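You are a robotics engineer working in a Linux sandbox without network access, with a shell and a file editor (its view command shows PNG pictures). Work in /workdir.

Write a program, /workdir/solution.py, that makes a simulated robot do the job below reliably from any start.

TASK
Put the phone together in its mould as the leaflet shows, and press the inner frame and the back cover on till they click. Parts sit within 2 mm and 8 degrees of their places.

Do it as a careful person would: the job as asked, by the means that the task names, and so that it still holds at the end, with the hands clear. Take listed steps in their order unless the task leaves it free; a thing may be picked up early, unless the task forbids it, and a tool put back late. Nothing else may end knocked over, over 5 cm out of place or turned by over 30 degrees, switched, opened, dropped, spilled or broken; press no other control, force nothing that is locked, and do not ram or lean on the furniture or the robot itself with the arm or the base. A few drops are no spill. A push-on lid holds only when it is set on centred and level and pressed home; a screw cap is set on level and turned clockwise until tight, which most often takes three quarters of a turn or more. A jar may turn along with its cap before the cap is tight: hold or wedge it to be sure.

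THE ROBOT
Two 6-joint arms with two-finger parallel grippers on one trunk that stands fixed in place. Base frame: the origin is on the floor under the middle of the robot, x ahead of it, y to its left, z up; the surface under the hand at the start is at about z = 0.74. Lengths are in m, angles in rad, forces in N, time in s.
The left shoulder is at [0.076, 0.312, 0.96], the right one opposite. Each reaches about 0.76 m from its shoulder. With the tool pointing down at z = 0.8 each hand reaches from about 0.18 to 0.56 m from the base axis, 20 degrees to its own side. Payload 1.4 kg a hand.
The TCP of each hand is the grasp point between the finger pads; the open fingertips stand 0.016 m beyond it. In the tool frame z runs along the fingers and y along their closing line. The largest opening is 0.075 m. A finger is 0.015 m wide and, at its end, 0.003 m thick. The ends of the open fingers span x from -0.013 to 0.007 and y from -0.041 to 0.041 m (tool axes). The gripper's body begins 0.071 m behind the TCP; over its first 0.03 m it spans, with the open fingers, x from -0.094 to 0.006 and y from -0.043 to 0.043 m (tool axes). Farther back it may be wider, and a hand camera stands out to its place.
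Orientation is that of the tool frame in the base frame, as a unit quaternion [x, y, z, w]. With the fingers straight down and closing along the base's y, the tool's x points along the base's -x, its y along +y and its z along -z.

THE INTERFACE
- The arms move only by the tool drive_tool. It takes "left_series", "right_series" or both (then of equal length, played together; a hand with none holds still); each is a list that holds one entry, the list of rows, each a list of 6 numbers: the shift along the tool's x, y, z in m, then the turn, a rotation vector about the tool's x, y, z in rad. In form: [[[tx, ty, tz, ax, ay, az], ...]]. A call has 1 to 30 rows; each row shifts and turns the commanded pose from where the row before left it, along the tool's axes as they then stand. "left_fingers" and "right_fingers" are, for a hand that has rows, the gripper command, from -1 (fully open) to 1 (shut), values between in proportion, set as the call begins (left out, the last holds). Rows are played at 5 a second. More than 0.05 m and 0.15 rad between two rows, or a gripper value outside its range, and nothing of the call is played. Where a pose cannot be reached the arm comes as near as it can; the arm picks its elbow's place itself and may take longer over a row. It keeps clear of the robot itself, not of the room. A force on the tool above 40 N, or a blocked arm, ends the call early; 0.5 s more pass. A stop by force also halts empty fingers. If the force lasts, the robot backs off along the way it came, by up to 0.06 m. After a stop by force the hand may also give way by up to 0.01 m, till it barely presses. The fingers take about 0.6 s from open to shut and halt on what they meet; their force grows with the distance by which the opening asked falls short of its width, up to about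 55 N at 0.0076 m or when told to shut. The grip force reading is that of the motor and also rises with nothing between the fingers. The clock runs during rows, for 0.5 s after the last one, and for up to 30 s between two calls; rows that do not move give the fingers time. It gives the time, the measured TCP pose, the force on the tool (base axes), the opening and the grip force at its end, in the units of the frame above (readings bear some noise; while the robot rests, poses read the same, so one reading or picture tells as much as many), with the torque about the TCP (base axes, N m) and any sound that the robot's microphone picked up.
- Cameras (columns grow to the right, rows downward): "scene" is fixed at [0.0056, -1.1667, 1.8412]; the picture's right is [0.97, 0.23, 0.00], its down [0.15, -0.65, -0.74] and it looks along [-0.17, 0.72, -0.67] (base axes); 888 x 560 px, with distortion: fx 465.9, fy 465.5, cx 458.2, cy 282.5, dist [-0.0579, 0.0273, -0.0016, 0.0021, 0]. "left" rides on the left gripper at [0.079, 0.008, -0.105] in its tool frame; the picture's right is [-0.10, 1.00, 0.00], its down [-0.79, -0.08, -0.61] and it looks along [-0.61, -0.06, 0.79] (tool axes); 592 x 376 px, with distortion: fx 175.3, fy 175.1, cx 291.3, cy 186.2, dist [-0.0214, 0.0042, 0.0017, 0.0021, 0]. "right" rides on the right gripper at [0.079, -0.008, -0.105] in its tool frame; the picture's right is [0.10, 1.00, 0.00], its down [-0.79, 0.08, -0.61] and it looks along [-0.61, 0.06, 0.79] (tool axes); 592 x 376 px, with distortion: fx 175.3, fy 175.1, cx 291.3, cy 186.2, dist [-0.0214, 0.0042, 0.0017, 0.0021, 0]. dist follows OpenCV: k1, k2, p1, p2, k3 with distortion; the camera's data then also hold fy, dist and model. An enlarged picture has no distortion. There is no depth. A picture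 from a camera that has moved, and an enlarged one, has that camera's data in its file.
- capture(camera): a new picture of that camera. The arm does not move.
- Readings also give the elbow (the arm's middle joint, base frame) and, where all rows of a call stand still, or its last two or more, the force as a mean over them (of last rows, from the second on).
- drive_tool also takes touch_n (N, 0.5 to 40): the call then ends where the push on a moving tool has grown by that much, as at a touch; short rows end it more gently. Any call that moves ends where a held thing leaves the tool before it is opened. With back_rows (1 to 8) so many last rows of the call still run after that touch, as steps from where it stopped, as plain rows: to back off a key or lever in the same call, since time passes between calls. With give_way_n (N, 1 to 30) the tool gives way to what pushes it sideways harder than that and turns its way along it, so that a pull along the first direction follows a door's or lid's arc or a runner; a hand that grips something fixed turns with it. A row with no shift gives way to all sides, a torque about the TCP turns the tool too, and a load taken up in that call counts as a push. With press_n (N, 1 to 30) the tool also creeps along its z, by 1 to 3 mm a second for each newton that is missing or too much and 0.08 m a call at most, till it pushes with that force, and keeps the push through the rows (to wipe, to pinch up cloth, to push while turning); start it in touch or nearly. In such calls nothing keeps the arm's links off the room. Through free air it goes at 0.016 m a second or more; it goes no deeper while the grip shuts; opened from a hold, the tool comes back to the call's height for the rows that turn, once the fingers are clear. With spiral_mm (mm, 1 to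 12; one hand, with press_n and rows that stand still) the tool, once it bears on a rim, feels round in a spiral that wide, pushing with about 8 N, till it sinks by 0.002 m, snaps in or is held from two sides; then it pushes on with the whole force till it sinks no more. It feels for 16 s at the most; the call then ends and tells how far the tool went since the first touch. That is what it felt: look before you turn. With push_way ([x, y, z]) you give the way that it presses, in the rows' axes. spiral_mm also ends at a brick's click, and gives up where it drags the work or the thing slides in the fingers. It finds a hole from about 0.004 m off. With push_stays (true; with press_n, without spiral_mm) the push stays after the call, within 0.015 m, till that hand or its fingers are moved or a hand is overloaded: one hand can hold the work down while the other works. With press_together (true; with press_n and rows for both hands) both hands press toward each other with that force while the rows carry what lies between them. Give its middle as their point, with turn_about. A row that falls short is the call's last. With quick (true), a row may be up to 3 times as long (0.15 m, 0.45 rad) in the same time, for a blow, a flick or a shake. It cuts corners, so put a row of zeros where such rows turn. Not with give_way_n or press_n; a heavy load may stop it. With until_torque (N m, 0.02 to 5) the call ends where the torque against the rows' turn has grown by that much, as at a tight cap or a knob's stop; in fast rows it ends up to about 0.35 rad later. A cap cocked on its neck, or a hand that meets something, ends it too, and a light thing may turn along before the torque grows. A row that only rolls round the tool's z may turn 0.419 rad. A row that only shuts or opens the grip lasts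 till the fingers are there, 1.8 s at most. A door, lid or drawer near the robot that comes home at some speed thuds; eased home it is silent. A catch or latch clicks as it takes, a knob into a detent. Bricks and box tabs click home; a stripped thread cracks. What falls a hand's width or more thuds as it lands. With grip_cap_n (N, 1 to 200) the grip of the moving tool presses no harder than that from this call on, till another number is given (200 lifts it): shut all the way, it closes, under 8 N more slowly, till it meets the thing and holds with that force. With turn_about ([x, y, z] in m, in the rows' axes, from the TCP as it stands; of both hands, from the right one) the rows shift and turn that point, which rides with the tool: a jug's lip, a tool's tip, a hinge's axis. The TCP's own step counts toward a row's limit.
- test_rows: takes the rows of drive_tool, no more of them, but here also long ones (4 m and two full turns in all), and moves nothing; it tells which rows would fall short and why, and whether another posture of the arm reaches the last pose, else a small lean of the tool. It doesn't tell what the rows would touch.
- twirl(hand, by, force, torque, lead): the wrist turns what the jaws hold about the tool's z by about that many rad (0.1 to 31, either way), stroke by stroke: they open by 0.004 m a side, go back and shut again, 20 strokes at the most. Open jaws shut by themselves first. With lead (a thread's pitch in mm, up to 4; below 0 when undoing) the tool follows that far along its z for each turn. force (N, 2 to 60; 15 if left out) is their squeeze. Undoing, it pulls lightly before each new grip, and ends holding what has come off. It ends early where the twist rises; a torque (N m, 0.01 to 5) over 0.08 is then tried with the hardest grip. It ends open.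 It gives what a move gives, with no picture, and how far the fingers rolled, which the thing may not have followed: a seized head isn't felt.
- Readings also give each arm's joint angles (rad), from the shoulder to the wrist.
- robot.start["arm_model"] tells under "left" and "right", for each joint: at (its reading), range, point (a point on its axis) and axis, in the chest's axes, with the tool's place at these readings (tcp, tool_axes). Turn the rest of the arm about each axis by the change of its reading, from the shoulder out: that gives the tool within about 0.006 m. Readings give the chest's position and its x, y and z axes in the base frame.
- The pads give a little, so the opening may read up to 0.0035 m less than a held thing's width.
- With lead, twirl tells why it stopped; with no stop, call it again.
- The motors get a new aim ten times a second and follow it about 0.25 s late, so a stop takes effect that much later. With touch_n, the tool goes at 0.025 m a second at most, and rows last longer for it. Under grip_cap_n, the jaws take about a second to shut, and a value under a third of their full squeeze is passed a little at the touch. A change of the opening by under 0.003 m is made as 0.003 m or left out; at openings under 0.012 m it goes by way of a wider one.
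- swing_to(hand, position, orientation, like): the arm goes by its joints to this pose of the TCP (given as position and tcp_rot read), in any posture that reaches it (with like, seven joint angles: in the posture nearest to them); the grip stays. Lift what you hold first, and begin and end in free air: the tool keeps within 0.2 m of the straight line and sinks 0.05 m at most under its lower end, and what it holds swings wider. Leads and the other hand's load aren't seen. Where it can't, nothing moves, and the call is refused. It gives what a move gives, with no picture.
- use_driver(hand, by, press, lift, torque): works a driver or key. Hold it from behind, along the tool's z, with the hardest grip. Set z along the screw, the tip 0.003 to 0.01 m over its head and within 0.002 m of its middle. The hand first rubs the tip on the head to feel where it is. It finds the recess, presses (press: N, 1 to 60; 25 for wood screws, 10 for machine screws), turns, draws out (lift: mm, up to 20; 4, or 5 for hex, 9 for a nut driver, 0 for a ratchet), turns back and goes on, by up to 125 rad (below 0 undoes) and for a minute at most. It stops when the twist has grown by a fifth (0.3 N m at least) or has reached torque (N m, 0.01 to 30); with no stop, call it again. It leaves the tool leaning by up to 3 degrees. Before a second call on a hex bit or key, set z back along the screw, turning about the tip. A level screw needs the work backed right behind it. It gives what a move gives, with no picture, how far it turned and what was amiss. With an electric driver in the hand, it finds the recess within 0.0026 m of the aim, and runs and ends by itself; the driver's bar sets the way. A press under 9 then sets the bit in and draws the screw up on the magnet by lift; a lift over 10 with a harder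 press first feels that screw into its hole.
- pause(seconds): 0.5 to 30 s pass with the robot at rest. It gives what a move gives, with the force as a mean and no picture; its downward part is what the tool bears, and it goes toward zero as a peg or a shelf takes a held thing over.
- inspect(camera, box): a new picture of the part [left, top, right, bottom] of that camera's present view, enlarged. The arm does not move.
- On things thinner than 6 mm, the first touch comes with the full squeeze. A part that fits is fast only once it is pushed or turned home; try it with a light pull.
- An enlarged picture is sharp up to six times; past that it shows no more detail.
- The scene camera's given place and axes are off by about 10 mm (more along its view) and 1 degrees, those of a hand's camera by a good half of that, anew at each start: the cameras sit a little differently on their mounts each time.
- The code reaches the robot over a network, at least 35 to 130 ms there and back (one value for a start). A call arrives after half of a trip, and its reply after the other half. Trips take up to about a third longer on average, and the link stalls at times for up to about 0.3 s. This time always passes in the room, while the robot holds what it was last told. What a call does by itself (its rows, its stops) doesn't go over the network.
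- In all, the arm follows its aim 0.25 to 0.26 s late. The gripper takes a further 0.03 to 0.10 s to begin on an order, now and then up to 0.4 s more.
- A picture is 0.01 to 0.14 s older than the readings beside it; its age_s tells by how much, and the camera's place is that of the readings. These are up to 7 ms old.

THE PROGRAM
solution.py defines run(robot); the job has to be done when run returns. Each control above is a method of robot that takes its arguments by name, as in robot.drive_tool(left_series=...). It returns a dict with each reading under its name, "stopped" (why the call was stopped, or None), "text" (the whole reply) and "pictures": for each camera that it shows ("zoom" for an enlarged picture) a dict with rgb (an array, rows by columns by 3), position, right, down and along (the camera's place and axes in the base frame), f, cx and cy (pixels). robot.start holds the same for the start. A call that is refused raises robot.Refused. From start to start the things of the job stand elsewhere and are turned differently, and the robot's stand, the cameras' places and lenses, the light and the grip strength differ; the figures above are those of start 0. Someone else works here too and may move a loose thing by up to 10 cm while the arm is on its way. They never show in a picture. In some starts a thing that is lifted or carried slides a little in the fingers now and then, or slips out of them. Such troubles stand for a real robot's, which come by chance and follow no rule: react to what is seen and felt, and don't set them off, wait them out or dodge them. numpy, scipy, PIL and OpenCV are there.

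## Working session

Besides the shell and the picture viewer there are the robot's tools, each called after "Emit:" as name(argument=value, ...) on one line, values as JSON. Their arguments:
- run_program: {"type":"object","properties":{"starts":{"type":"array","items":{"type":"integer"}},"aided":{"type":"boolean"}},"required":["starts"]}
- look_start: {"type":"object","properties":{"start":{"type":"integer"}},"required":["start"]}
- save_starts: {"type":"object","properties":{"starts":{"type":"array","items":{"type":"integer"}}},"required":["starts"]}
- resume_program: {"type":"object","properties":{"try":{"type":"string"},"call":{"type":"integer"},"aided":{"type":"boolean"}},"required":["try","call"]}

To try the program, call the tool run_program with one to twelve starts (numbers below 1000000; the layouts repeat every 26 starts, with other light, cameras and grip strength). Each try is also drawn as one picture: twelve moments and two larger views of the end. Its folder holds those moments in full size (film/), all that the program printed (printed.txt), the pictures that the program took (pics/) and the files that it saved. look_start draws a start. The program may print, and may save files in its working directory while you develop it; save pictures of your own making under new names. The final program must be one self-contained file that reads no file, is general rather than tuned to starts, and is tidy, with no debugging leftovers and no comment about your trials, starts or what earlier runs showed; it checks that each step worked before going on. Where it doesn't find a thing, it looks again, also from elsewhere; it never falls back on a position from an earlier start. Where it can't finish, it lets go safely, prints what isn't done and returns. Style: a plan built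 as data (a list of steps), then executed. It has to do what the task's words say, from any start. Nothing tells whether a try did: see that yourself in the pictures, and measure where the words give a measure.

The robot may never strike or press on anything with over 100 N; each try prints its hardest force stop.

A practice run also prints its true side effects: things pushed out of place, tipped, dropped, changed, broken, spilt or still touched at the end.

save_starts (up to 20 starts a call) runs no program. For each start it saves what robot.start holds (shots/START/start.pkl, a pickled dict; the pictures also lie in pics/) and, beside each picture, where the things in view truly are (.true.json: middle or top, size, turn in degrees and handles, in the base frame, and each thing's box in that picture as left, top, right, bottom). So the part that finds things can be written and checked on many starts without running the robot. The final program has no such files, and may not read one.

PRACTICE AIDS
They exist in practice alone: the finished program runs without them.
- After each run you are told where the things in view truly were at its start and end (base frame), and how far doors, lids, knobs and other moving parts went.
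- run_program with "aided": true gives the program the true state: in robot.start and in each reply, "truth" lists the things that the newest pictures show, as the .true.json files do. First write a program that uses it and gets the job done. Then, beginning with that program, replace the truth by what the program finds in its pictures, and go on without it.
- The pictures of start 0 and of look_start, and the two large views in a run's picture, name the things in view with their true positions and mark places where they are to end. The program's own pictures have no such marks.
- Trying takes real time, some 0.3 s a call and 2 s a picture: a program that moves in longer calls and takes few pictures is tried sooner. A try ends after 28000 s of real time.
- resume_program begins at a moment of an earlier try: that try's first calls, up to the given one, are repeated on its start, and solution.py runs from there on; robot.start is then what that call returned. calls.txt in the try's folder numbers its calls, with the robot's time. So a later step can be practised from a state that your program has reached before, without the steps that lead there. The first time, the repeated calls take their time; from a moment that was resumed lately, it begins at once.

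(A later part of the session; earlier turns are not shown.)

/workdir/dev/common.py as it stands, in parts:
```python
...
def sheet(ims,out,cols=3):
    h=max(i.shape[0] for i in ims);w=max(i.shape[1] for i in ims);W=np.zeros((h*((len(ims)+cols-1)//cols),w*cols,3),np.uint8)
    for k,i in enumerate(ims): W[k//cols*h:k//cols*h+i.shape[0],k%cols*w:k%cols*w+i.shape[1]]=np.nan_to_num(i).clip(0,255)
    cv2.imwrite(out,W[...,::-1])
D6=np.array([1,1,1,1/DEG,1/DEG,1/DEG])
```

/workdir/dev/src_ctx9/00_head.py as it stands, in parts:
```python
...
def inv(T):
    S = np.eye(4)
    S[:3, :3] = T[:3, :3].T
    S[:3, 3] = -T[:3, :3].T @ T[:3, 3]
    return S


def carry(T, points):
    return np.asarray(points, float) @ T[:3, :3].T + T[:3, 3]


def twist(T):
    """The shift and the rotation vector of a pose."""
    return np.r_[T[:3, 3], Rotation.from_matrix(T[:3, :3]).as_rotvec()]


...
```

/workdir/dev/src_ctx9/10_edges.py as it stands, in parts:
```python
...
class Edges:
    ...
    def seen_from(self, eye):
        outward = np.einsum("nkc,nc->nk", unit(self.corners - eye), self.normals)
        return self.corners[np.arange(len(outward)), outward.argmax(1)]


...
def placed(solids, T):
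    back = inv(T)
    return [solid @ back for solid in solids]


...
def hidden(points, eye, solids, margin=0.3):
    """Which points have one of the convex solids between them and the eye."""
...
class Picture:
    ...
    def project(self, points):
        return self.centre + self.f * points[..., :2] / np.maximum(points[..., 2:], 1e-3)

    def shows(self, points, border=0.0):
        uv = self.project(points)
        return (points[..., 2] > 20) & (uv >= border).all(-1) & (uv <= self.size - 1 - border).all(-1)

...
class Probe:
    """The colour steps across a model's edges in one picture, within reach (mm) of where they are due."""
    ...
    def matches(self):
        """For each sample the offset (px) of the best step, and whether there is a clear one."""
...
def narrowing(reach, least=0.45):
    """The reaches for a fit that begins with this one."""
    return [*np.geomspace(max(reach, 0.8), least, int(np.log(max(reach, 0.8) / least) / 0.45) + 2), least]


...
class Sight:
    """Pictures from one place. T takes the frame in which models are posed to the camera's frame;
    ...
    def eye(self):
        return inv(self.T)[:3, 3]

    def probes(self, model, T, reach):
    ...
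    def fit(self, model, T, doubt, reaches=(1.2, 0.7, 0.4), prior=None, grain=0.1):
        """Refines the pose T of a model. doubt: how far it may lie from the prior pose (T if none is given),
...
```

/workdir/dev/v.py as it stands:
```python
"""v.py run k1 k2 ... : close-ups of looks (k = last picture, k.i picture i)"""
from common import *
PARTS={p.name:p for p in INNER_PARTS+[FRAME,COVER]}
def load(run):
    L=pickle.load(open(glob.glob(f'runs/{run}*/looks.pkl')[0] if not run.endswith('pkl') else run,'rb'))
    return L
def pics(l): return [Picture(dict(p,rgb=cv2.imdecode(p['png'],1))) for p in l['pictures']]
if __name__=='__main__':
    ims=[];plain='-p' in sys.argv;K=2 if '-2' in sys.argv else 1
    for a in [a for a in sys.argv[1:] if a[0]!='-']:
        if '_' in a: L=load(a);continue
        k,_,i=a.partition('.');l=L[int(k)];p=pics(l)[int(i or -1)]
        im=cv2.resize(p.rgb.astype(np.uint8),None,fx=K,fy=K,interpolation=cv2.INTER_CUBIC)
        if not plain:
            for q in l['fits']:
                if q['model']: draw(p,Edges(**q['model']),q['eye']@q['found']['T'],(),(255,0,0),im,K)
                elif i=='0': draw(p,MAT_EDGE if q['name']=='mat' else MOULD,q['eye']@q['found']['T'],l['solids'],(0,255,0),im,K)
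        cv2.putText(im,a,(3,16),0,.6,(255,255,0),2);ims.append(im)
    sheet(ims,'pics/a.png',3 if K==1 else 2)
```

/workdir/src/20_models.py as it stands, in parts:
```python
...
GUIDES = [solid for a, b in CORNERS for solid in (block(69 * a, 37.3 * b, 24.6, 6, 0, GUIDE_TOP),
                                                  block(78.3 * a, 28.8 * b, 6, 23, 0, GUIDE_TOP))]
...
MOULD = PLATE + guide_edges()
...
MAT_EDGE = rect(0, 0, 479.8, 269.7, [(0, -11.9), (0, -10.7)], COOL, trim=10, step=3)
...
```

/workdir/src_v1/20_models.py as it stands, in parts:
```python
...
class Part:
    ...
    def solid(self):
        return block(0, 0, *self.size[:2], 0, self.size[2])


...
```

```bash
cd /workdir; cut -c1-230 runs/046_start145/log.txt | grep -v AIM | sed -n '/STATE battery/,$p' | head -40; echo; cut -c1-230 runs/046_start136/log.txt | grep -v AIM | grep -B6 -A6 "TROUBLE the mat" | head -70
```

```text
STATE battery 457
PICK battery left spot [-0.00 -5.60 0.70 0.00 0.00 90.00] roll/pitch [  0. -33.] elbows (0.87 1.66) cost 14.96 cpu 13.07 c 457
TROUBLE the mat was not made out c 461
  L93l t714 c461 tip [ 1.7 87.9 25.1] d [0. 0. 0.] !all 0.41/269 !all 0.44/273 !all 0.30/246 
STATE battery 461
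PICK battery left spot [-0.00 -5.60 0.70 0.00 0.00 90.00] roll/pitch [  0. -33.] elbows (0.87 1.66) cost 14.96 cpu 13.23 c 461
TROUBLE the mat was not made out c 465
  L94l t730 c465 tip [-2.2 84.5 17.3] d [0. 0. 0.] !all 0.29/222 !all 0.34/240 !all 0.31/236 
STATE battery 467
PICK battery left spot [-0.00 -5.60 0.70 0.00 0.00 90.00] roll/pitch [  0. -33.] elbows (0.87 1.66) cost 14.96 cpu 12.96 c 467
TROUBLE the mat was not made out c 471
  L95l t750 c471 tip [-1.  86.1 19.8] d [0. 0. 0.] !all 0.31/253 !all 0.31/253 !all 0.31/254 
STATE battery 471
PICK battery left spot [-0.00 -5.60 0.70 0.00 0.00 90.00] roll/pitch [  0. -33.] elbows (0.87 1.66) cost 14.96 cpu 12.22 c 471
TROUBLE the mat was not made out c 475
  L96l t766 c475 tip [-0.1 88.2 22.3] d [0. 0. 0.] !all 0.30/241 !all 0.30/243 !all 0.31/244 
STATE battery 475
PICK battery left spot [-0.00 -5.60 0.70 0.00 0.00 90.00] roll/pitch [  0. -33.] elbows (0.87 1.66) cost 14.96 cpu 10.70 c 475
TROUBLE the mat was not made out c 479
  L97l t780 c479 tip [-2.2 84.3 18.2] d [0. 0. 0.] !all 0.31/247 !all 0.31/248 !all 0.34/257 
STATE battery 479
PICK battery left spot [-0.00 -5.60 0.70 0.00 0.00 90.00] roll/pitch [  0. -33.] elbows (0.87 1.66) cost 14.96 cpu 10.50 c 479
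TROUBLE the mat was not made out c 483
  L98l t793 c483 tip [ 0.8 90.1 23.3] d [0. 0. 0.] !all 0.33/263 !all 0.33/263 !all 0.36/278 
STATE battery 483
PICK battery left spot [-0.00 -5.60 0.70 0.00 0.00 90.00] roll/pitch [  0. -33.] elbows (0.87 1.66) cost 14.96 cpu 9.85 c 483
TROUBLE the mat was not made out c 487
  L99l t806 c487 tip [-0.6 85.5 19.5] d [0. 0. 0.] !all 0.35/264 !all 0.35/264 !all 0.38/275 
STATE battery 487
PICK battery left spot [-0.00 -5.60 0.70 0.00 0.00 90.00] roll/pitch [  0. -33.] elbows (0.87 1.66) cost 14.96 cpu 9.80 c 487
TROUBLE the mat was not made out c 491
  L100l t820 c491 tip [ 0.7 88.6 24.3] d [0. 0. 0.] !all 0.40/278 !all 0.40/282 !all 0.42/286 
STATE battery 491
PICK battery left spot [-0.00 -5.60 0.70 0.00 0.00 90.00] roll/pitch [  0. -33.] elbows (0.87 1.66) cost 14.96 cpu 10.32 c 491
TROUBLE the mat was not made out c 495
  L101l t833 c495 tip [-0.2 86.6 21.8] d [0. 0. 0.] !all 0.43/290 !all 0.43/290 !all 0.43/294 
END calls 497 cpu 200.74

     kick [ 0.1  0.1 -0.1]
  L90l t690 c451 tip [-59.5 -24.   17.1] d [ 0.1 -0.3  0.2] mou 0.85/596 !mat 0.00/0 mot 0.98/63 [-59.25 -24.39 2.06 0.36 -0.17 0.07] 
  L91l t697 c456 tip [-0.2 11.3 18. ] d [-1.2 -0.5  0.6] mou 0.88/698 !mat 0.00/0 mot 0.97/62 [-59.08 -23.82 1.71 0.50 -0.09 0.07] 
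  OFFSET motor [-0.02 0.38 -0.29 0.50 -0.09 0.06] sd z 0.19 c 456
STATE loudspeaker 456
PICK loudspeaker left spot [9.60 0.00 0.70 0.00 0.00 0.00] roll/pitch [ 0. -9.] elbows (1.76 1.34) cost 9.47 cpu 0.48 c 456
TROUBLE the mat was not made out c 461
  L92l t705 c461 tip [-188.7  -74.5   21.6] d [0. 0. 0.] !all 0.43/236 !all 0.43/237 !all 0.43/247 
STATE loudspeaker 461
PICK loudspeaker left spot [9.60 0.00 0.70 0.00 0.00 0.00] roll/pitch [ 0. -9.] elbows (1.76 1.34) cost 9.47 cpu 0.47 c 461
TROUBLE the mat was not made out c 464
  L93l t708 c464 tip [-188.8  -73.4   19.4] d [0. 0. 0.] !all 0.41/235 !all 0.41/236 !all 0.39/235 
STATE loudspeaker 464
PICK loudspeaker left spot [9.60 0.00 0.70 0.00 0.00 0.00] roll/pitch [ 0. -9.] elbows (1.76 1.34) cost 9.47 cpu 0.48 c 464
  L94l t711 c467 tip [-187.6  -72.9   19.5] d [ 1.4  1.4 -1.3] !all 0.46/253 !all 0.46/254 all 0.46/257 !mat 0.46/88 !mou 0.62/92 -rul 1.00/21 !lou 0.69/80 [-200.03 -75.40 -3.41 0.01 -0.07 5.57] lou 0.67/78 [-200.18 -75.23 -3.20 0
  L95l t718 c472 tip [-190.2  -74.7    1.5] d [ 0.2  0.1 -0. ] !all 0.54/231 !all 0.54/232 all 0.53/229 !mat 0.56/80 mou 0.71/74 -rul 0.82/14 lou 0.76/88 [-200.16 -75.17 -3.20 0.00 0.00 6.54] 
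  L96l t724 c476 tip [-189.6  -73.3   -1.3] d [ 0.3 -0.2  0.2] !all 0.57/219 all 0.56/216 !mat 0.62/83 mou 0.74/72 -rul 1.00/18 !lou 0.65/75 [-200.18 -75.20 -3.31 0.00 -0.04 6.59] lou 0.63/73 [-200.26 -75.21 -3.20 0.00 0.00 6.91] 
--
PICK inner frame left spot [51.90 0.00 0.80 0.00 0.00 90.00] roll/pitch [ -0. -24.] elbows (0.94 1.25) cost 17.33 cpu 6.80 c 580
  L123l t886 c584 tip [-82.1  90.7  27.3] d [7.5 4.1 6.4] !all 0.27/229 !all 0.54/260 all 0.56/266 !mat 0.17/55 !mou 0.54/93 +!inn 0.74/220 [-144.72 83.47 -3.39 0.08 -0.02 0.20] inn 0.74/220 [-144.70 83.29 -3.20 0.00 0.00 0.22] 
  L124l t893 c589 tip [-93.6  84.8   3. ] d [-0.6 -0.1  0. ] all 0.64/269 !mat 0.37/41 !mou 0.46/87 -inn 0.75/217 [-144.71 83.20 -3.20 0.00 0.00 0.23] 
  L125l t905 c595 tip [-93.1  87.1  -0.5] d [-0.1  0.2  0.2] all 0.64/262 !mat 0.42/39 !mou 0.33/82 -inn 0.82/236 [-144.72 83.16 -3.20 0.00 0.00 0.24] 
  HOPS 5 first [-0.2 -1.8 -0.7] rms [0.6 1.3 2.8] bias [ 0.   0.  -0.2 -0.  -0.  -0. ]
  CLOSED at [0.44 0.25 -0.13 0.14 -0.20 0.12] opening 44.40 of 45.40 kick [-1.4 -0.1 -0.2]
TROUBLE the mat was not made out c 599
  L126l t909 c599 tip [-94.5  86.9  -0.7] d [0. 0. 0.] !all 0.16/153 !all 0.40/176 !all 0.35/175 
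STATE inner frame 601
  L127l t919 c609 tip [-155.5   11.3  148.1] d [-1.6 -0.6 -0.8] all 0.83/591 mat 0.88/259 mou 0.95/279 +rul 1.00/19 
cand inner frame ((0.82 -151.37 83.76 -2.62 0.36) (0.37 -57.05 63.40 -4.71 -177.87) (0.35 -90.66 128.52 -15.12 -89.18))
  L128l t919 c611 tip [-155.5   11.4  148. ] d [-0.1  0.1 -0.1] all 0.90/646 mat 0.92/269 mou 0.91/269 +rul 1.00/19 inn 0.87/258 [-151.28 83.93 -2.66 0.18 0.07 0.35] 
  L129l t925 c614 tip [-87.1  12.2 150.2] d [-1.4  0.5 -0.4] all 0.93/695 mat 0.92/278 mou 0.95/298 +rul 1.00/18 inn 0.86/256 [-151.04 84.12 -2.94 0.22 0.09 0.35] 
```

```bash
cd /workdir; python3 dev/v.py 046_start145 93.0 95.0 046_start136 92.0 126.0 -2;  cut -c1-200 runs/046_start145/log.txt | grep -E "all 0|acquire" | cut -c1-150 | head -50
```

```text
acquire left [-3.29 -1.70 -0.60 0.24 -0.55 -0.63] [509.07 35.23 752.49 -0.00 -0.00 -93.44] c 10
  L1l t23 c22 tip [-146.6  -33.7  147.5] d [ 1.  -1.6  0.2] all 0.91/659 mat 0.96/396 mou 0.92/287 rul 1.00/89 
acquire right [0.16 -3.07 0.63 0.99 0.43 0.11] [514.68 35.06 752.94 -0.00 -0.00 -92.06] c 29
  L2r t38 c35 tip [159.3 -45.4 148.5] d [-0.8 -5.3  0.8] all 0.96/647 mat 1.00/405 mou 0.94/261 rul 0.94/84 
  L3r t72 c39 tip [151.6 -72.5  18.9] d [ 0.9  0.8 -0.1] all 0.80/694 mat 1.00/208 mou 0.87/194 ++-+++-++rul 1.00/62 log 0.99/198 [149.80 -74.94 -3.20
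  L4r t78 c44 tip [150.7 -75.2  -0.4] d [ 0.2 -0.4 -0.4] all 0.88/695 mat 1.00/184 mou 0.87/178 +++++++rul 1.00/58 log 0.94/189 [149.76 -74.97 -3.20 0
  L5r t88 c49 tip [149.2 -72.   -1. ] d [-1.  -0.   0.5] all 0.87/689 mat 1.00/185 mou 0.87/181 +++++++rul 1.00/58 !log 0.72/159 [149.76 -74.91 -3.19 
  L6r t92 c52 tip [150.5 -72.4  -1.9] d [ 0.2  0.1 -0. ] all 0.88/696 mat 1.00/184 mou 0.87/182 +++++++rul 1.00/57 log 0.92/184 [149.78 -74.87 -3.20 0
  L7r t96 c56 tip [150.3 -72.2  -1.8] d [0.4 0.1 0. ] all 0.88/719 mat 1.00/205 mou 0.89/204 +++++-+++rul 1.00/57 log 0.98/168 [150.41 -74.68 -2.41 0.
  L13l t141 c85 tip [-140.8  -84.7   20.6] d [-0.   1.9  0.7] all 0.82/686 mat 1.00/218 mou 0.84/168 +--++-+rul 1.00/74 cha 0.78/114 [-140.22 -74.77 -
  L14l t147 c90 tip [-140.4  -85.4    0.8] d [ 0.4 -0.   0.1] all 0.79/631 mat 1.00/199 mou 0.75/147 +-+++-+rul 1.00/69 cha 0.78/114 [-140.26 -74.73 -
  L15l t151 c93 tip [-140.3  -84.5   -2.2] d [ 0.8 -0.   0.2] all 0.79/622 mat 1.00/197 mou 0.75/147 +++++-+rul 1.00/68 !cha 0.74/108 [-140.27 -74.71 
  L16l t155 c97 tip [-140.2  -84.3   -2.4] d [-0.7 -0.  -0.3] all 0.83/669 mat 0.99/221 mou 0.83/175 ++++++-+rul 1.00/68 cha 0.92/91 [-139.11 -74.04 -
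  L17l t164 c106 tip [-148.6 -100.6  152. ] d [-0.1 -0.5  0.5] all 0.81/830 mat 0.99/377 mou 0.91/235 +++++++-rul 1.00/89 
  L18l t171 c109 tip [-133.   -55.8   31.4] d [ 1.   0.4 -0.5] all 0.84/700 mat 1.00/297 mou 0.90/197 +-+-++--rul 1.00/89 cha 1.00/146 [-139.46 -73.99
  L19l t174 c112 tip [-101.7    3.1   32.2] d [-3.5 -3.9 -1.4] all 0.74/662 mat 0.99/246 mou 0.94/261 +++++---rul 1.00/51 cha 0.94/137 [-139.39 -73.89
  L20l t181 c116 tip [-138.8  -85.6   18.2] d [ 1.3 -0.1 -0.5] all 0.82/702 mat 1.00/236 mou 0.83/161 +--+++-+rul 1.00/78 cha 0.78/114 [-139.30 -73.70
  L21l t187 c121 tip [-141.   -85.     0.3] d [ 0.1 -0.2 -0.2] all 0.80/641 mat 1.00/208 mou 0.77/145 +++++-+rul 1.00/71 cha 0.78/114 [-139.28 -73.68 
  L22l t199 c127 tip [-140.6  -82.7   -1.5] d [-0.   0.   0.3] all 0.79/633 mat 1.00/206 mou 0.83/150 +++++-+rul 1.00/70 !cha 0.74/108 [-139.29 -73.66
  L23l t214 c134 tip [-139.7  -83.2   -1.8] d [-0.4 -0.1 -0. ] all 0.78/629 mat 1.00/209 mou 0.83/150 +-+++-+rul 1.00/71 !cha 0.74/108 [-139.26 -73.55
  L24l t218 c138 tip [-139.8  -82.6   -2. ] d [0.1 0.2 0.1] all 0.83/664 mat 1.00/232 mou 0.81/167 +-++++-+rul 1.00/71 cha 0.87/90 [-138.97 -73.23 -2.
  L32r t286 c179 tip [139.8 -16.7  19. ] d [2.7 1.7 1.1] all 0.79/648 mat 1.00/289 mou 0.82/108 ++++-+-+rul 0.67/32 lar 0.90/76 [139.71 -15.39 -3.20 0
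  L33r t292 c184 tip [135.7 -17.7   1.8] d [-1.2 -0.6 -0.2] all 0.82/603 mat 1.00/234 !mou 0.61/79 +++--+-+rul 0.66/31 lar 0.94/79 [139.67 -15.37 -3.2
  L34r t296 c187 tip [136.8 -15.5  -0.2] d [-0.1  0.4  0.1] all 0.81/602 mat 1.00/234 mou 0.72/79 ++++-+-+rul 0.73/32 lar 0.94/79 [139.70 -15.37 -3.20
  L35r t299 c190 tip [136.8 -15.5  -0.1] d [-0.1 -0.  -0. ] all 0.80/585 mat 0.98/221 mou 0.75/78 +++-+++rul 0.76/35 lar 0.94/60 [139.64 -15.20 -2.27 
  L42r t347 c222 tip [196.1 -12.6  22.4] d [-3.6  0.6  1.9] all 0.81/542 mat 1.00/79 mou 0.89/178 +++++!sma 0.72/58 [199.87 -14.83 -3.16 -0.01 -0.01 -
  L43r t353 c227 tip [201.3 -14.1   1.9] d [ 0.7 -0.  -0.4] all 0.83/541 mat 0.99/69 mou 0.88/167 +++++sma 0.81/65 [199.82 -14.69 -3.20 0.00 0.00 -0.2
  L44r t366 c233 tip [199.5 -12.1  -1.2] d [-0.1  0.4 -0.1] all 0.82/535 mat 0.99/68 mou 0.88/165 +++++sma 0.84/67 [199.83 -14.69 -3.20 0.00 0.00 -0.1
  L45r t369 c236 tip [199.5 -12.   -1.5] d [ 0.3 -0.4 -0.2] all 0.83/497 mat 0.99/83 mou 0.87/163 +++++sma 0.93/51 [199.57 -14.67 -1.42 -4.89 -4.52 0.
  L56r t440 c286 tip [ 203.5 -101.2   20.7] d [ 0.  -0.6  0. ] all 0.69/458 mat 0.78/187 mou 0.92/122 --+-!rul 0.43/34 ear 0.83/83 [204.95 -99.94 -3.2
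  L57r t447 c291 tip [ 204.6 -101.5    0. ] d [ 1.  -0.  -0.2] all 0.64/335 mat 0.81/134 !mou 0.61/66 ++-!rul 0.42/25 ear 0.83/83 [204.89 -99.94 -3.20
  L58r t458 c297 tip [203.  -99.9  -1.3] d [-0.5 -0.   0.2] all 0.63/330 mat 0.80/128 !mou 0.60/65 ++-!rul 0.41/23 ear 0.85/85 [204.87 -99.95 -3.20 0.
  L59r t461 c300 tip [ 203.  -100.1   -1.3] d [ 0.1 -0.1 -0. ] all 0.64/294 !mat 0.62/96 mou 0.96/66 ++-ear 0.81/68 [204.88 -100.31 -2.19 1.27 -1.70 -
  L65r t522 c336 tip [201.1 -60.3  23.2] d [-1.6  0.8  1.4] all 0.81/637 mat 0.92/302 mou 0.93/159 -+-+!rul 0.59/33 sel 0.82/62 [204.86 -59.97 -3.20 0
  L66r t529 c341 tip [203.6 -61.1   1.4] d [0.  0.2 0.1] all 0.68/418 mat 0.74/155 mou 0.88/119 -+-!rul 0.52/27 !sel 0.68/52 [204.83 -59.97 -3.19 -0.0
  L67r t535 c345 tip [202.6 -60.   -1.6] d [ 0.3 -0.  -0.2] all 0.68/400 mat 0.71/143 mou 0.85/112 +-!rul 0.55/27 sel 0.76/58 [204.77 -60.01 -3.20 0.0
  L68r t538 c348 tip [202.5 -59.4  -1.6] d [-0.5 -0.3 -0. ] all 0.78/419 mat 0.96/150 mou 1.00/90 ++-rul 1.00/22 sel 0.81/42 [204.80 -59.14 -1.51 -1.6
  L74l t588 c378 tip [-140.4  -17.    17.4] d [-0.1 -0.7  0.3] all 0.82/571 mat 0.99/103 mou 0.94/259 ++-+rul 1.00/16 mot 1.00/64 [-140.28 -15.24 -3.2
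  L75l t594 c383 tip [-142.1  -13.9    2.9] d [-1.5  0.8  0.3] all 0.86/562 mat 0.99/89 mou 0.93/235 +--+mot 1.00/64 [-140.27 -15.24 -3.20 0.00 0.00 0
  L76l t597 c386 tip [-139.8  -13.1   -2.3] d [ 0.2 -0.1 -0.2] all 0.84/546 mat 0.98/89 mou 0.89/222 +--+mot 0.97/62 [-140.30 -15.27 -3.20 0.00 0.00 0
  L77l t600 c389 tip [-139.8  -13.1   -2.4] d [-0.2  0.1  0. ] all 0.81/531 mat 0.98/98 mou 0.89/221 +--+mot 0.98/48 [-139.93 -15.30 -2.23 0.14 2.21 0
  L83l t634 c415 tip [-189.3  -73.    22.3] d [-0.9 -0.4 -1.1] all 0.68/337 mat 0.93/144 !mou 0.64/106 --rul 1.00/21 !lou 0.62/72 [-199.99 -75.46 -3.3
  L84l t641 c420 tip [-190.1  -73.9    2.7] d [-0.4  0.4  0.3] all 0.64/285 mat 0.86/115 mou 0.71/90 --rul 1.00/18 !lou 0.66/76 [-200.11 -75.24 -3.24 
  L85l t647 c424 tip [-189.7  -73.8   -1.6] d [0.6 0.2 0.2] all 0.68/302 mat 0.97/129 mou 0.66/84 -rul 1.00/18 lou 0.75/87 [-200.14 -75.28 -3.20 0.00 
  L86l t652 c428 tip [-189.7  -73.9   -1.6] d [-0.6 -0.  -0.1] all 0.69/296 mat 0.96/140 mou 0.67/81 +-rul 1.00/24 lou 0.91/96 [-199.94 -74.74 -3.25 0
  L93l t714 c461 tip [ 1.7 87.9 25.1] d [0. 0. 0.] !all 0.41/269 !all 0.44/273 !all 0.30/246 
  L94l t730 c465 tip [-2.2 84.5 17.3] d [0. 0. 0.] !all 0.29/222 !all 0.34/240 !all 0.31/236 
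  L95l t750 c471 tip [-1.  86.1 19.8] d [0. 0. 0.] !all 0.31/253 !all 0.31/253 !all 0.31/254 
  L96l t766 c475 tip [-0.1 88.2 22.3] d [0. 0. 0.] !all 0.30/241 !all 0.30/243 !all 0.31/244 
  L97l t780 c479 tip [-2.2 84.3 18.2] d [0. 0. 0.] !all 0.31/247 !all 0.31/248 !all 0.34/257 
```

View /workdir/pics/a.png

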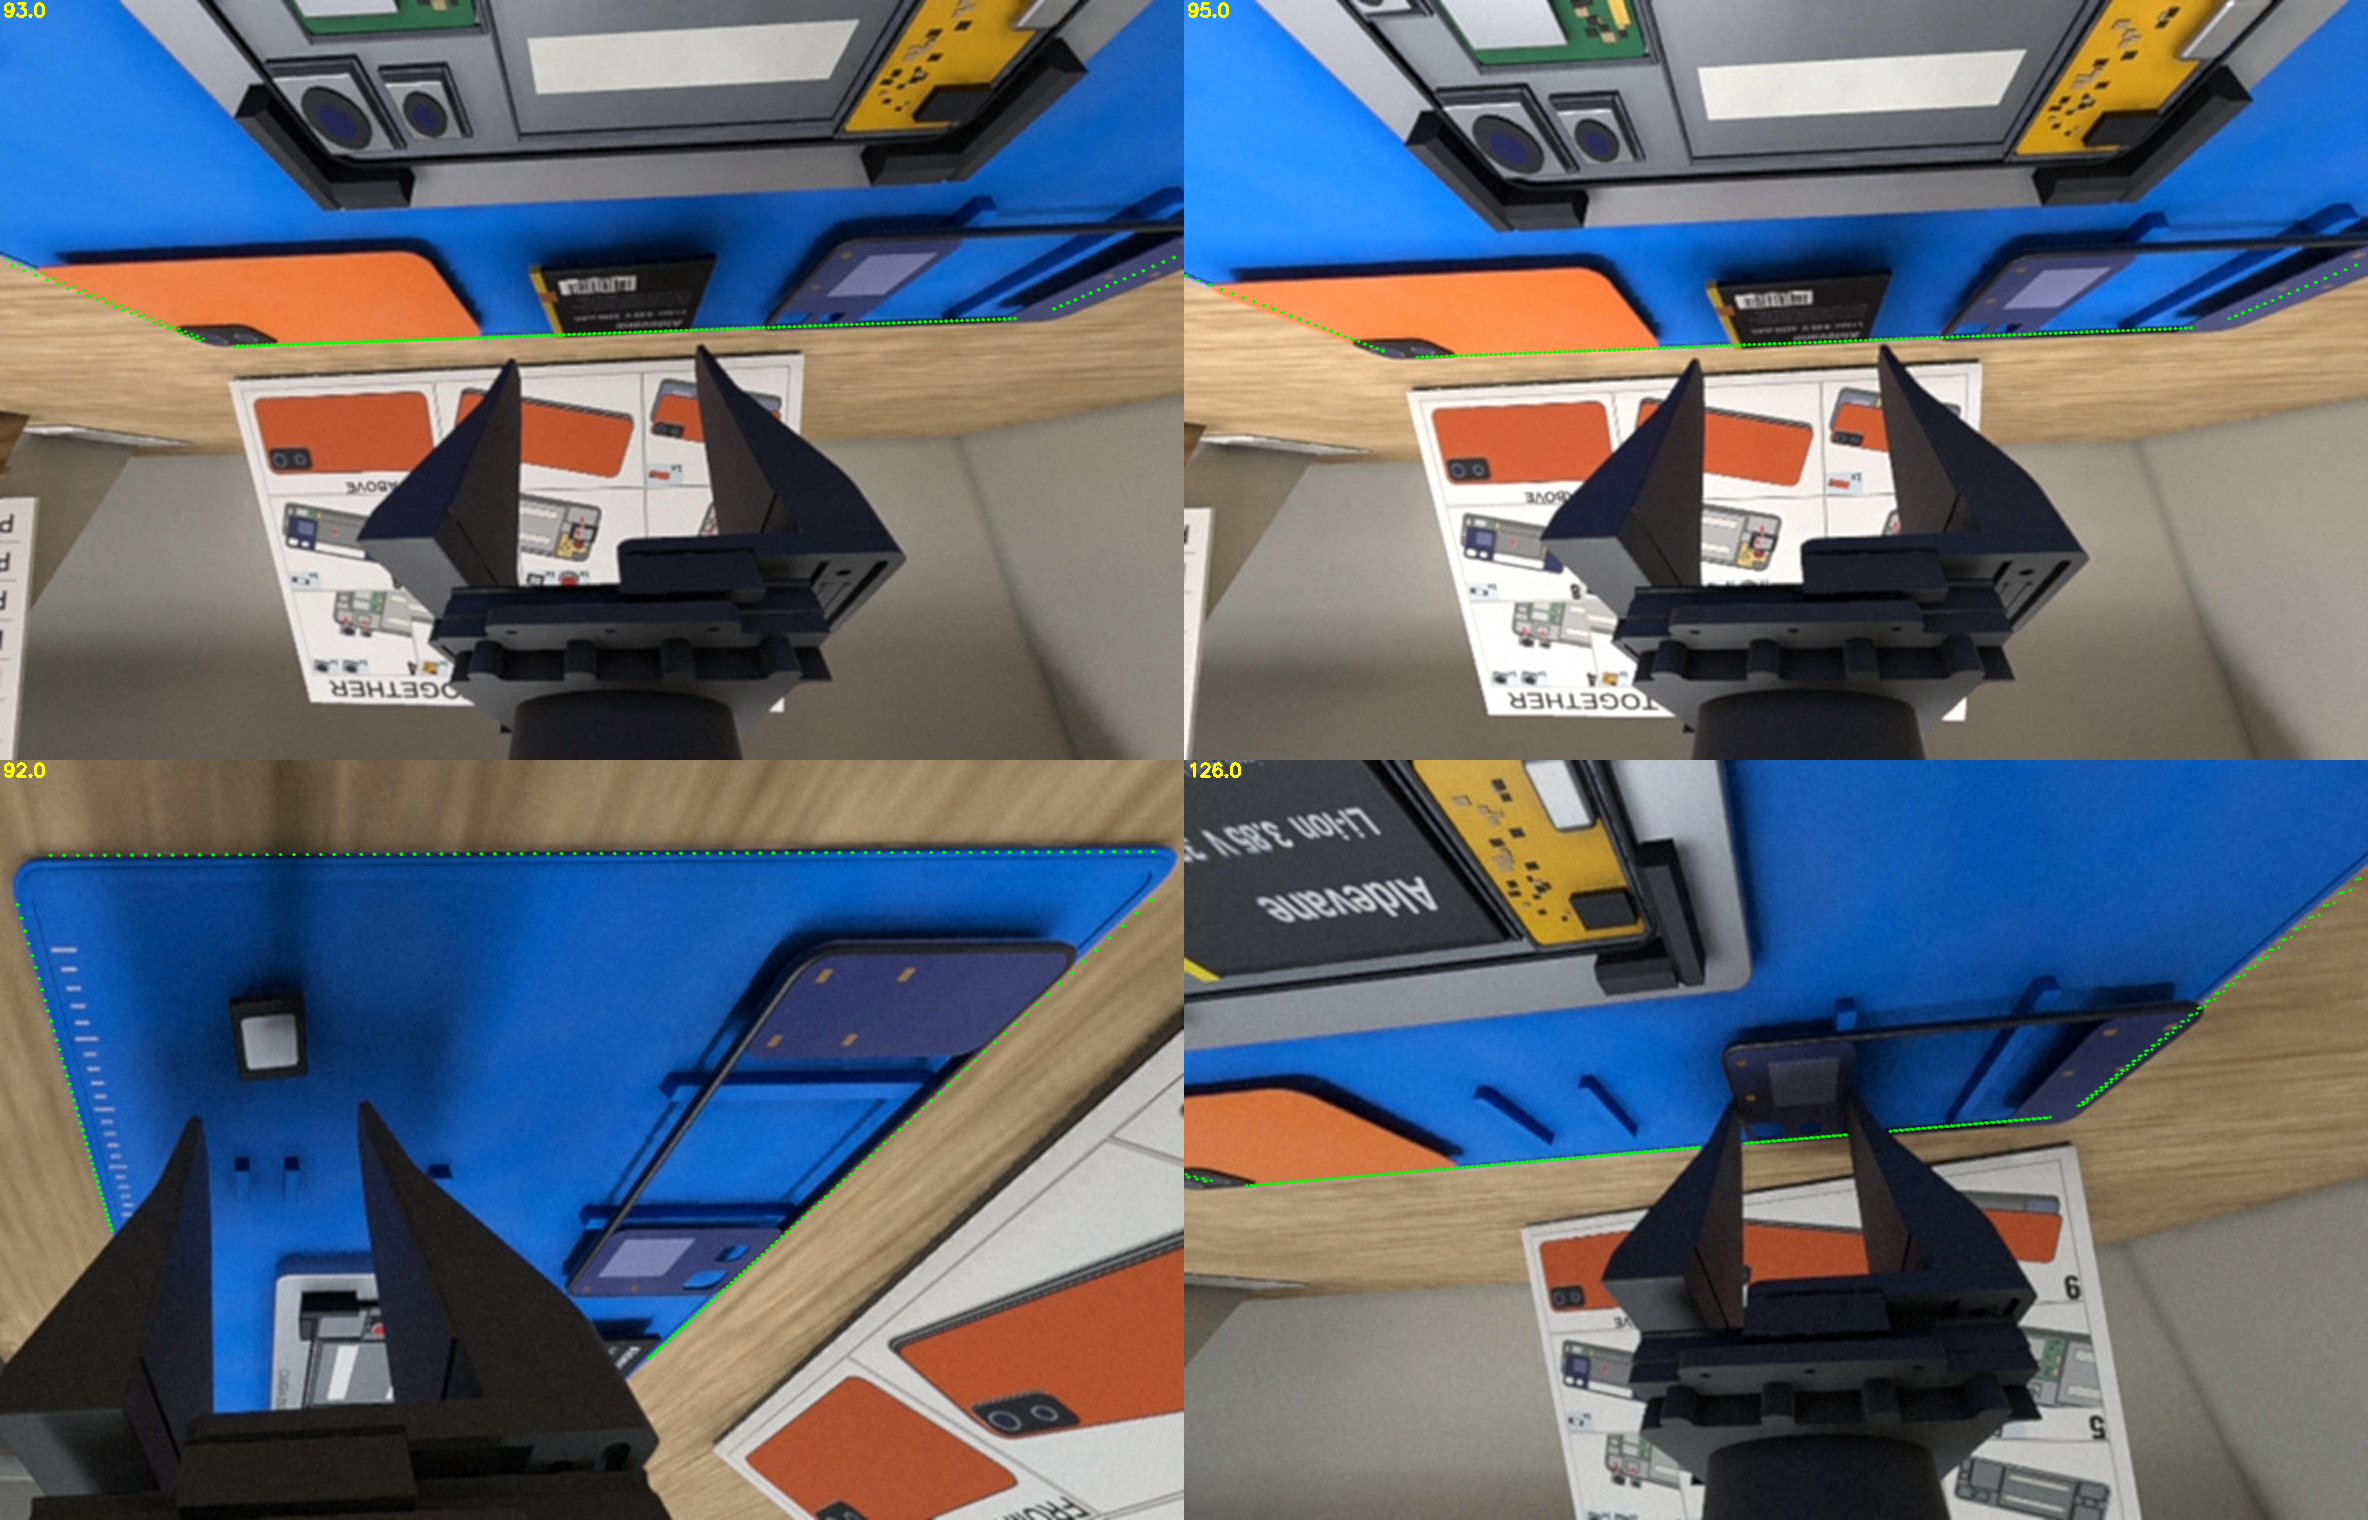

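```bash
cd /workdir; cat > dev/m8.py <<'E'
from common import *
from v import load,pics
PP={p.name:p for p in PARTS}
def shown(S,T,m,l,me):
    P=carry(T,m.seen_from(carry(inv(T),S.eye)))
    sol=[PP[n].solid@inv(U) for n,U in l['loose'].items() if n!=me]+[PP[n].solid@inv(l['mould']@PP[n].seat) for n in l['fitted']]
    return m[~hidden(P,S.eye,placed(GUIDES,l['mould']),-.3)&~hidden(P,S.eye,sol,.7)]
ims=[]
for a in sys.argv[1:]:
    if '_' in a: L=load(a);continue
    l=L[int(a)];f=l['fits'][0] if l['fits'] else None
    f=[f for f in l['fits'] if f['name']=='mat'][-1]
    S=Sight(pics(l),f['eye']@f['found']['T'],l['solids']);print(a,[round(p.f) for p in S.pictures],S.eye)
    p=S.pictures[0];K=2;im=cv2.resize(p.rgb.astype(np.uint8),None,fx=K,fy=K,interpolation=cv2.INTER_CUBIC)
    for n,m,T in [('mat',MAT_EDGE,np.eye(4)),('mould',MOULD,l['mould'])]+[(n,PP[n].edges,T) for n,T in l['loose'].items()]:
        m=shown(S,T,m,l,n)
        if not len(m.cues): continue
        g=S.fit(m,T,[3,3,2,.01,.01,.02],narrowing(3),grain=.3);h=S.fit(m,T,[.001]*6,(.6,),grain=.3) if 0 else None
        out=[]
        for pr in S.probes(m,T,2):
            o,c=pr.matches();met=c&(abs(o)<np.maximum(.2*pr.scale,.7))
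            for nm,k in (('x',pr.endwise),('y',~pr.endwise)):
                if k.any(): out.append('%s n%d clear%d met%d px%.1f'%(nm,k.sum(),(c&k).sum(),(met&k).sum(),np.median(o[c&k]) if (c&k).any() else 0))
        print('  ',n,'own %.2f/%d'%(g.share,g.count),twist(inv(T)@g.T)*D6,out)
        U=S.T@T;P=m.seen_from(inv(U)[:3,3]);k=~hidden(carry(U,P),np.zeros(3),S.solids)&p.shows(carry(U,P),4)
        if k.any():
            pr=Probe(p,P[k],m[k],U,2);o,c=pr.matches()
            for u,oo,cc,s in zip(p.project(carry(U,P[k])),o,c,pr.scale):
                col=(0,0,0) if not cc else (0,255,0) if abs(oo)<max(.2*s,.7) else (255,0,0) if oo>0 else (255,0,255)
                cv2.circle(im,tuple(np.rint(((u+.5)*K-.5)*16).astype(int).tolist()),26,col,-1,cv2.LINE_AA,4)
    ims.append(im)
sheet(ims,'pics/a.png',2)
E
python3 dev/m8.py 046_start145 93 100 046_start136 92 125
```

```text
93 [172, 761] [ 10.98 -48.    83.69]
   mat own 1.00/25 [-0.    0.21  0.18  0.04 -0.02  0.04] ['y n22 clear22 met0 px1.3', 'y n3 clear3 met3 px-0.3']
   mould own 0.92/129 [ 0.81 -0.76  0.73  0.12 -0.09  0.1 ] ['x n45 clear43 met14 px2.1', 'y n95 clear94 met89 px0.1']
   battery own 0.97/210 [ 0.48  0.16  0.29  0.03  0.02 -0.53] ['x n104 clear104 met13 px-1.5', 'y n112 clear112 met19 px0.4']
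   back cover own 0.89/229 [ 1.15  1.83 -1.22 -0.42  0.08  0.28] ['x n4 clear4 met1 px-1.4', 'x n78 clear68 met31 px-0.4', 'y n174 clear155 met117 px-0.5']
   inner frame own 0.74/192 [-2.59 -0.94  0.71 -0.18  0.29  0.18] ['x n123 clear60 met0 px2.0', 'y n144 clear121 met108 px0.0']
100 [172, 755] [  8.61 -46.88  82.86]
   mat own 1.00/25 [-0.    0.14  0.12  0.02 -0.05  0.1 ] ['y n22 clear22 met8 px1.0', 'y n3 clear3 met3 px-0.3']
   mould own 0.89/124 [ 0.58 -0.74  0.73  0.12 -0.16 -0.05] ['x n45 clear44 met15 px2.1', 'y n94 clear93 met89 px0.1']
   battery own 0.96/208 [ 0.65  0.23  0.18 -0.04 -0.07 -0.77] ['x n104 clear104 met10 px-2.5', 'y n112 clear112 met34 px0.3']
   back cover own 0.88/224 [ 1.34  1.19 -0.84 -0.52 -0.16 -0.03] ['x n3 clear3 met0 px-2.4', 'x n79 clear69 met66 px-0.3', 'y n174 clear158 met134 px-0.5']
   inner frame own 0.75/195 [-2.41 -0.26  0.15 -0.29  0.09 -0.02] ['x n121 clear81 met2 px1.4', 'y n143 clear122 met107 px-0.1']
92 [281, 1052] [-279.85  -81.79  127.94]
   mat own 1.00/148 [ 0.12  0.76 -0.26 -0.01 -0.18  0.35] ['x n84 clear84 met26 px0.2', 'y n64 clear64 met59 px-0.1']
   mould own 0.64/93 [-0.61 -0.15  0.23 -0.03 -0.01  0.25] ['x n49 clear25 met22 px0.1', 'y n96 clear70 met70 px0.1']
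   battery own 0.82/14 [-0.35  0.93  0.28  0.02  0.03 -0.12] ['x n8 clear6 met5 px-0.1', 'y n8 clear8 met0 px1.0']
   back cover own 0.00/0 [0. 0. 0. 0. 0. 0.] []
   loudspeaker own 0.97/112 [ 0.96 -0.06 -1.42 -0.01  0.04  0.18] ['x n52 clear52 met38 px-0.8', 'y n64 clear64 met44 px-1.0']
   inner frame own 0.22/118 [ 3.35  0.35  0.06 -0.27 -0.27  0.11] ['x n131 clear15 met9 px-0.5', 'y n160 clear121 met73 px-0.2']
125 [172, 337] [-93.02 -30.41  79.02]
   mat own 0.91/49 [ 0.92  0.32 -0.4   0.08 -0.17 -0.06] ['x n5 clear5 met0 px-4.6', 'y n5 clear5 met0 px0.8', 'x n5 clear5 met0 px-3.1', 'y n38 clear38 met38 px0.0']
   mould own 0.53/88 [ 0.96 -0.42  0.45  0.06  0.04  0.02] ['x n15 clear15 met1 px-3.9', 'y n13 clear12 met10 px0.1', 'x n14 clear13 met0 px-1.6', 'y n68 clear68 met66 px-0.0']
   back cover own 0.87/136 [ 5.36  0.88 -0.62 -0.78 -0.18  0.54] ['x n47 clear45 met10 px-1.0', 'y n113 clear97 met57 px-0.4']
   inner frame own 0.84/242 [-0.08  0.16 -0.14  0.17  0.17  0.22] ['x n134 clear120 met106 px-0.1', 'y n154 clear152 met126 px0.1']
```

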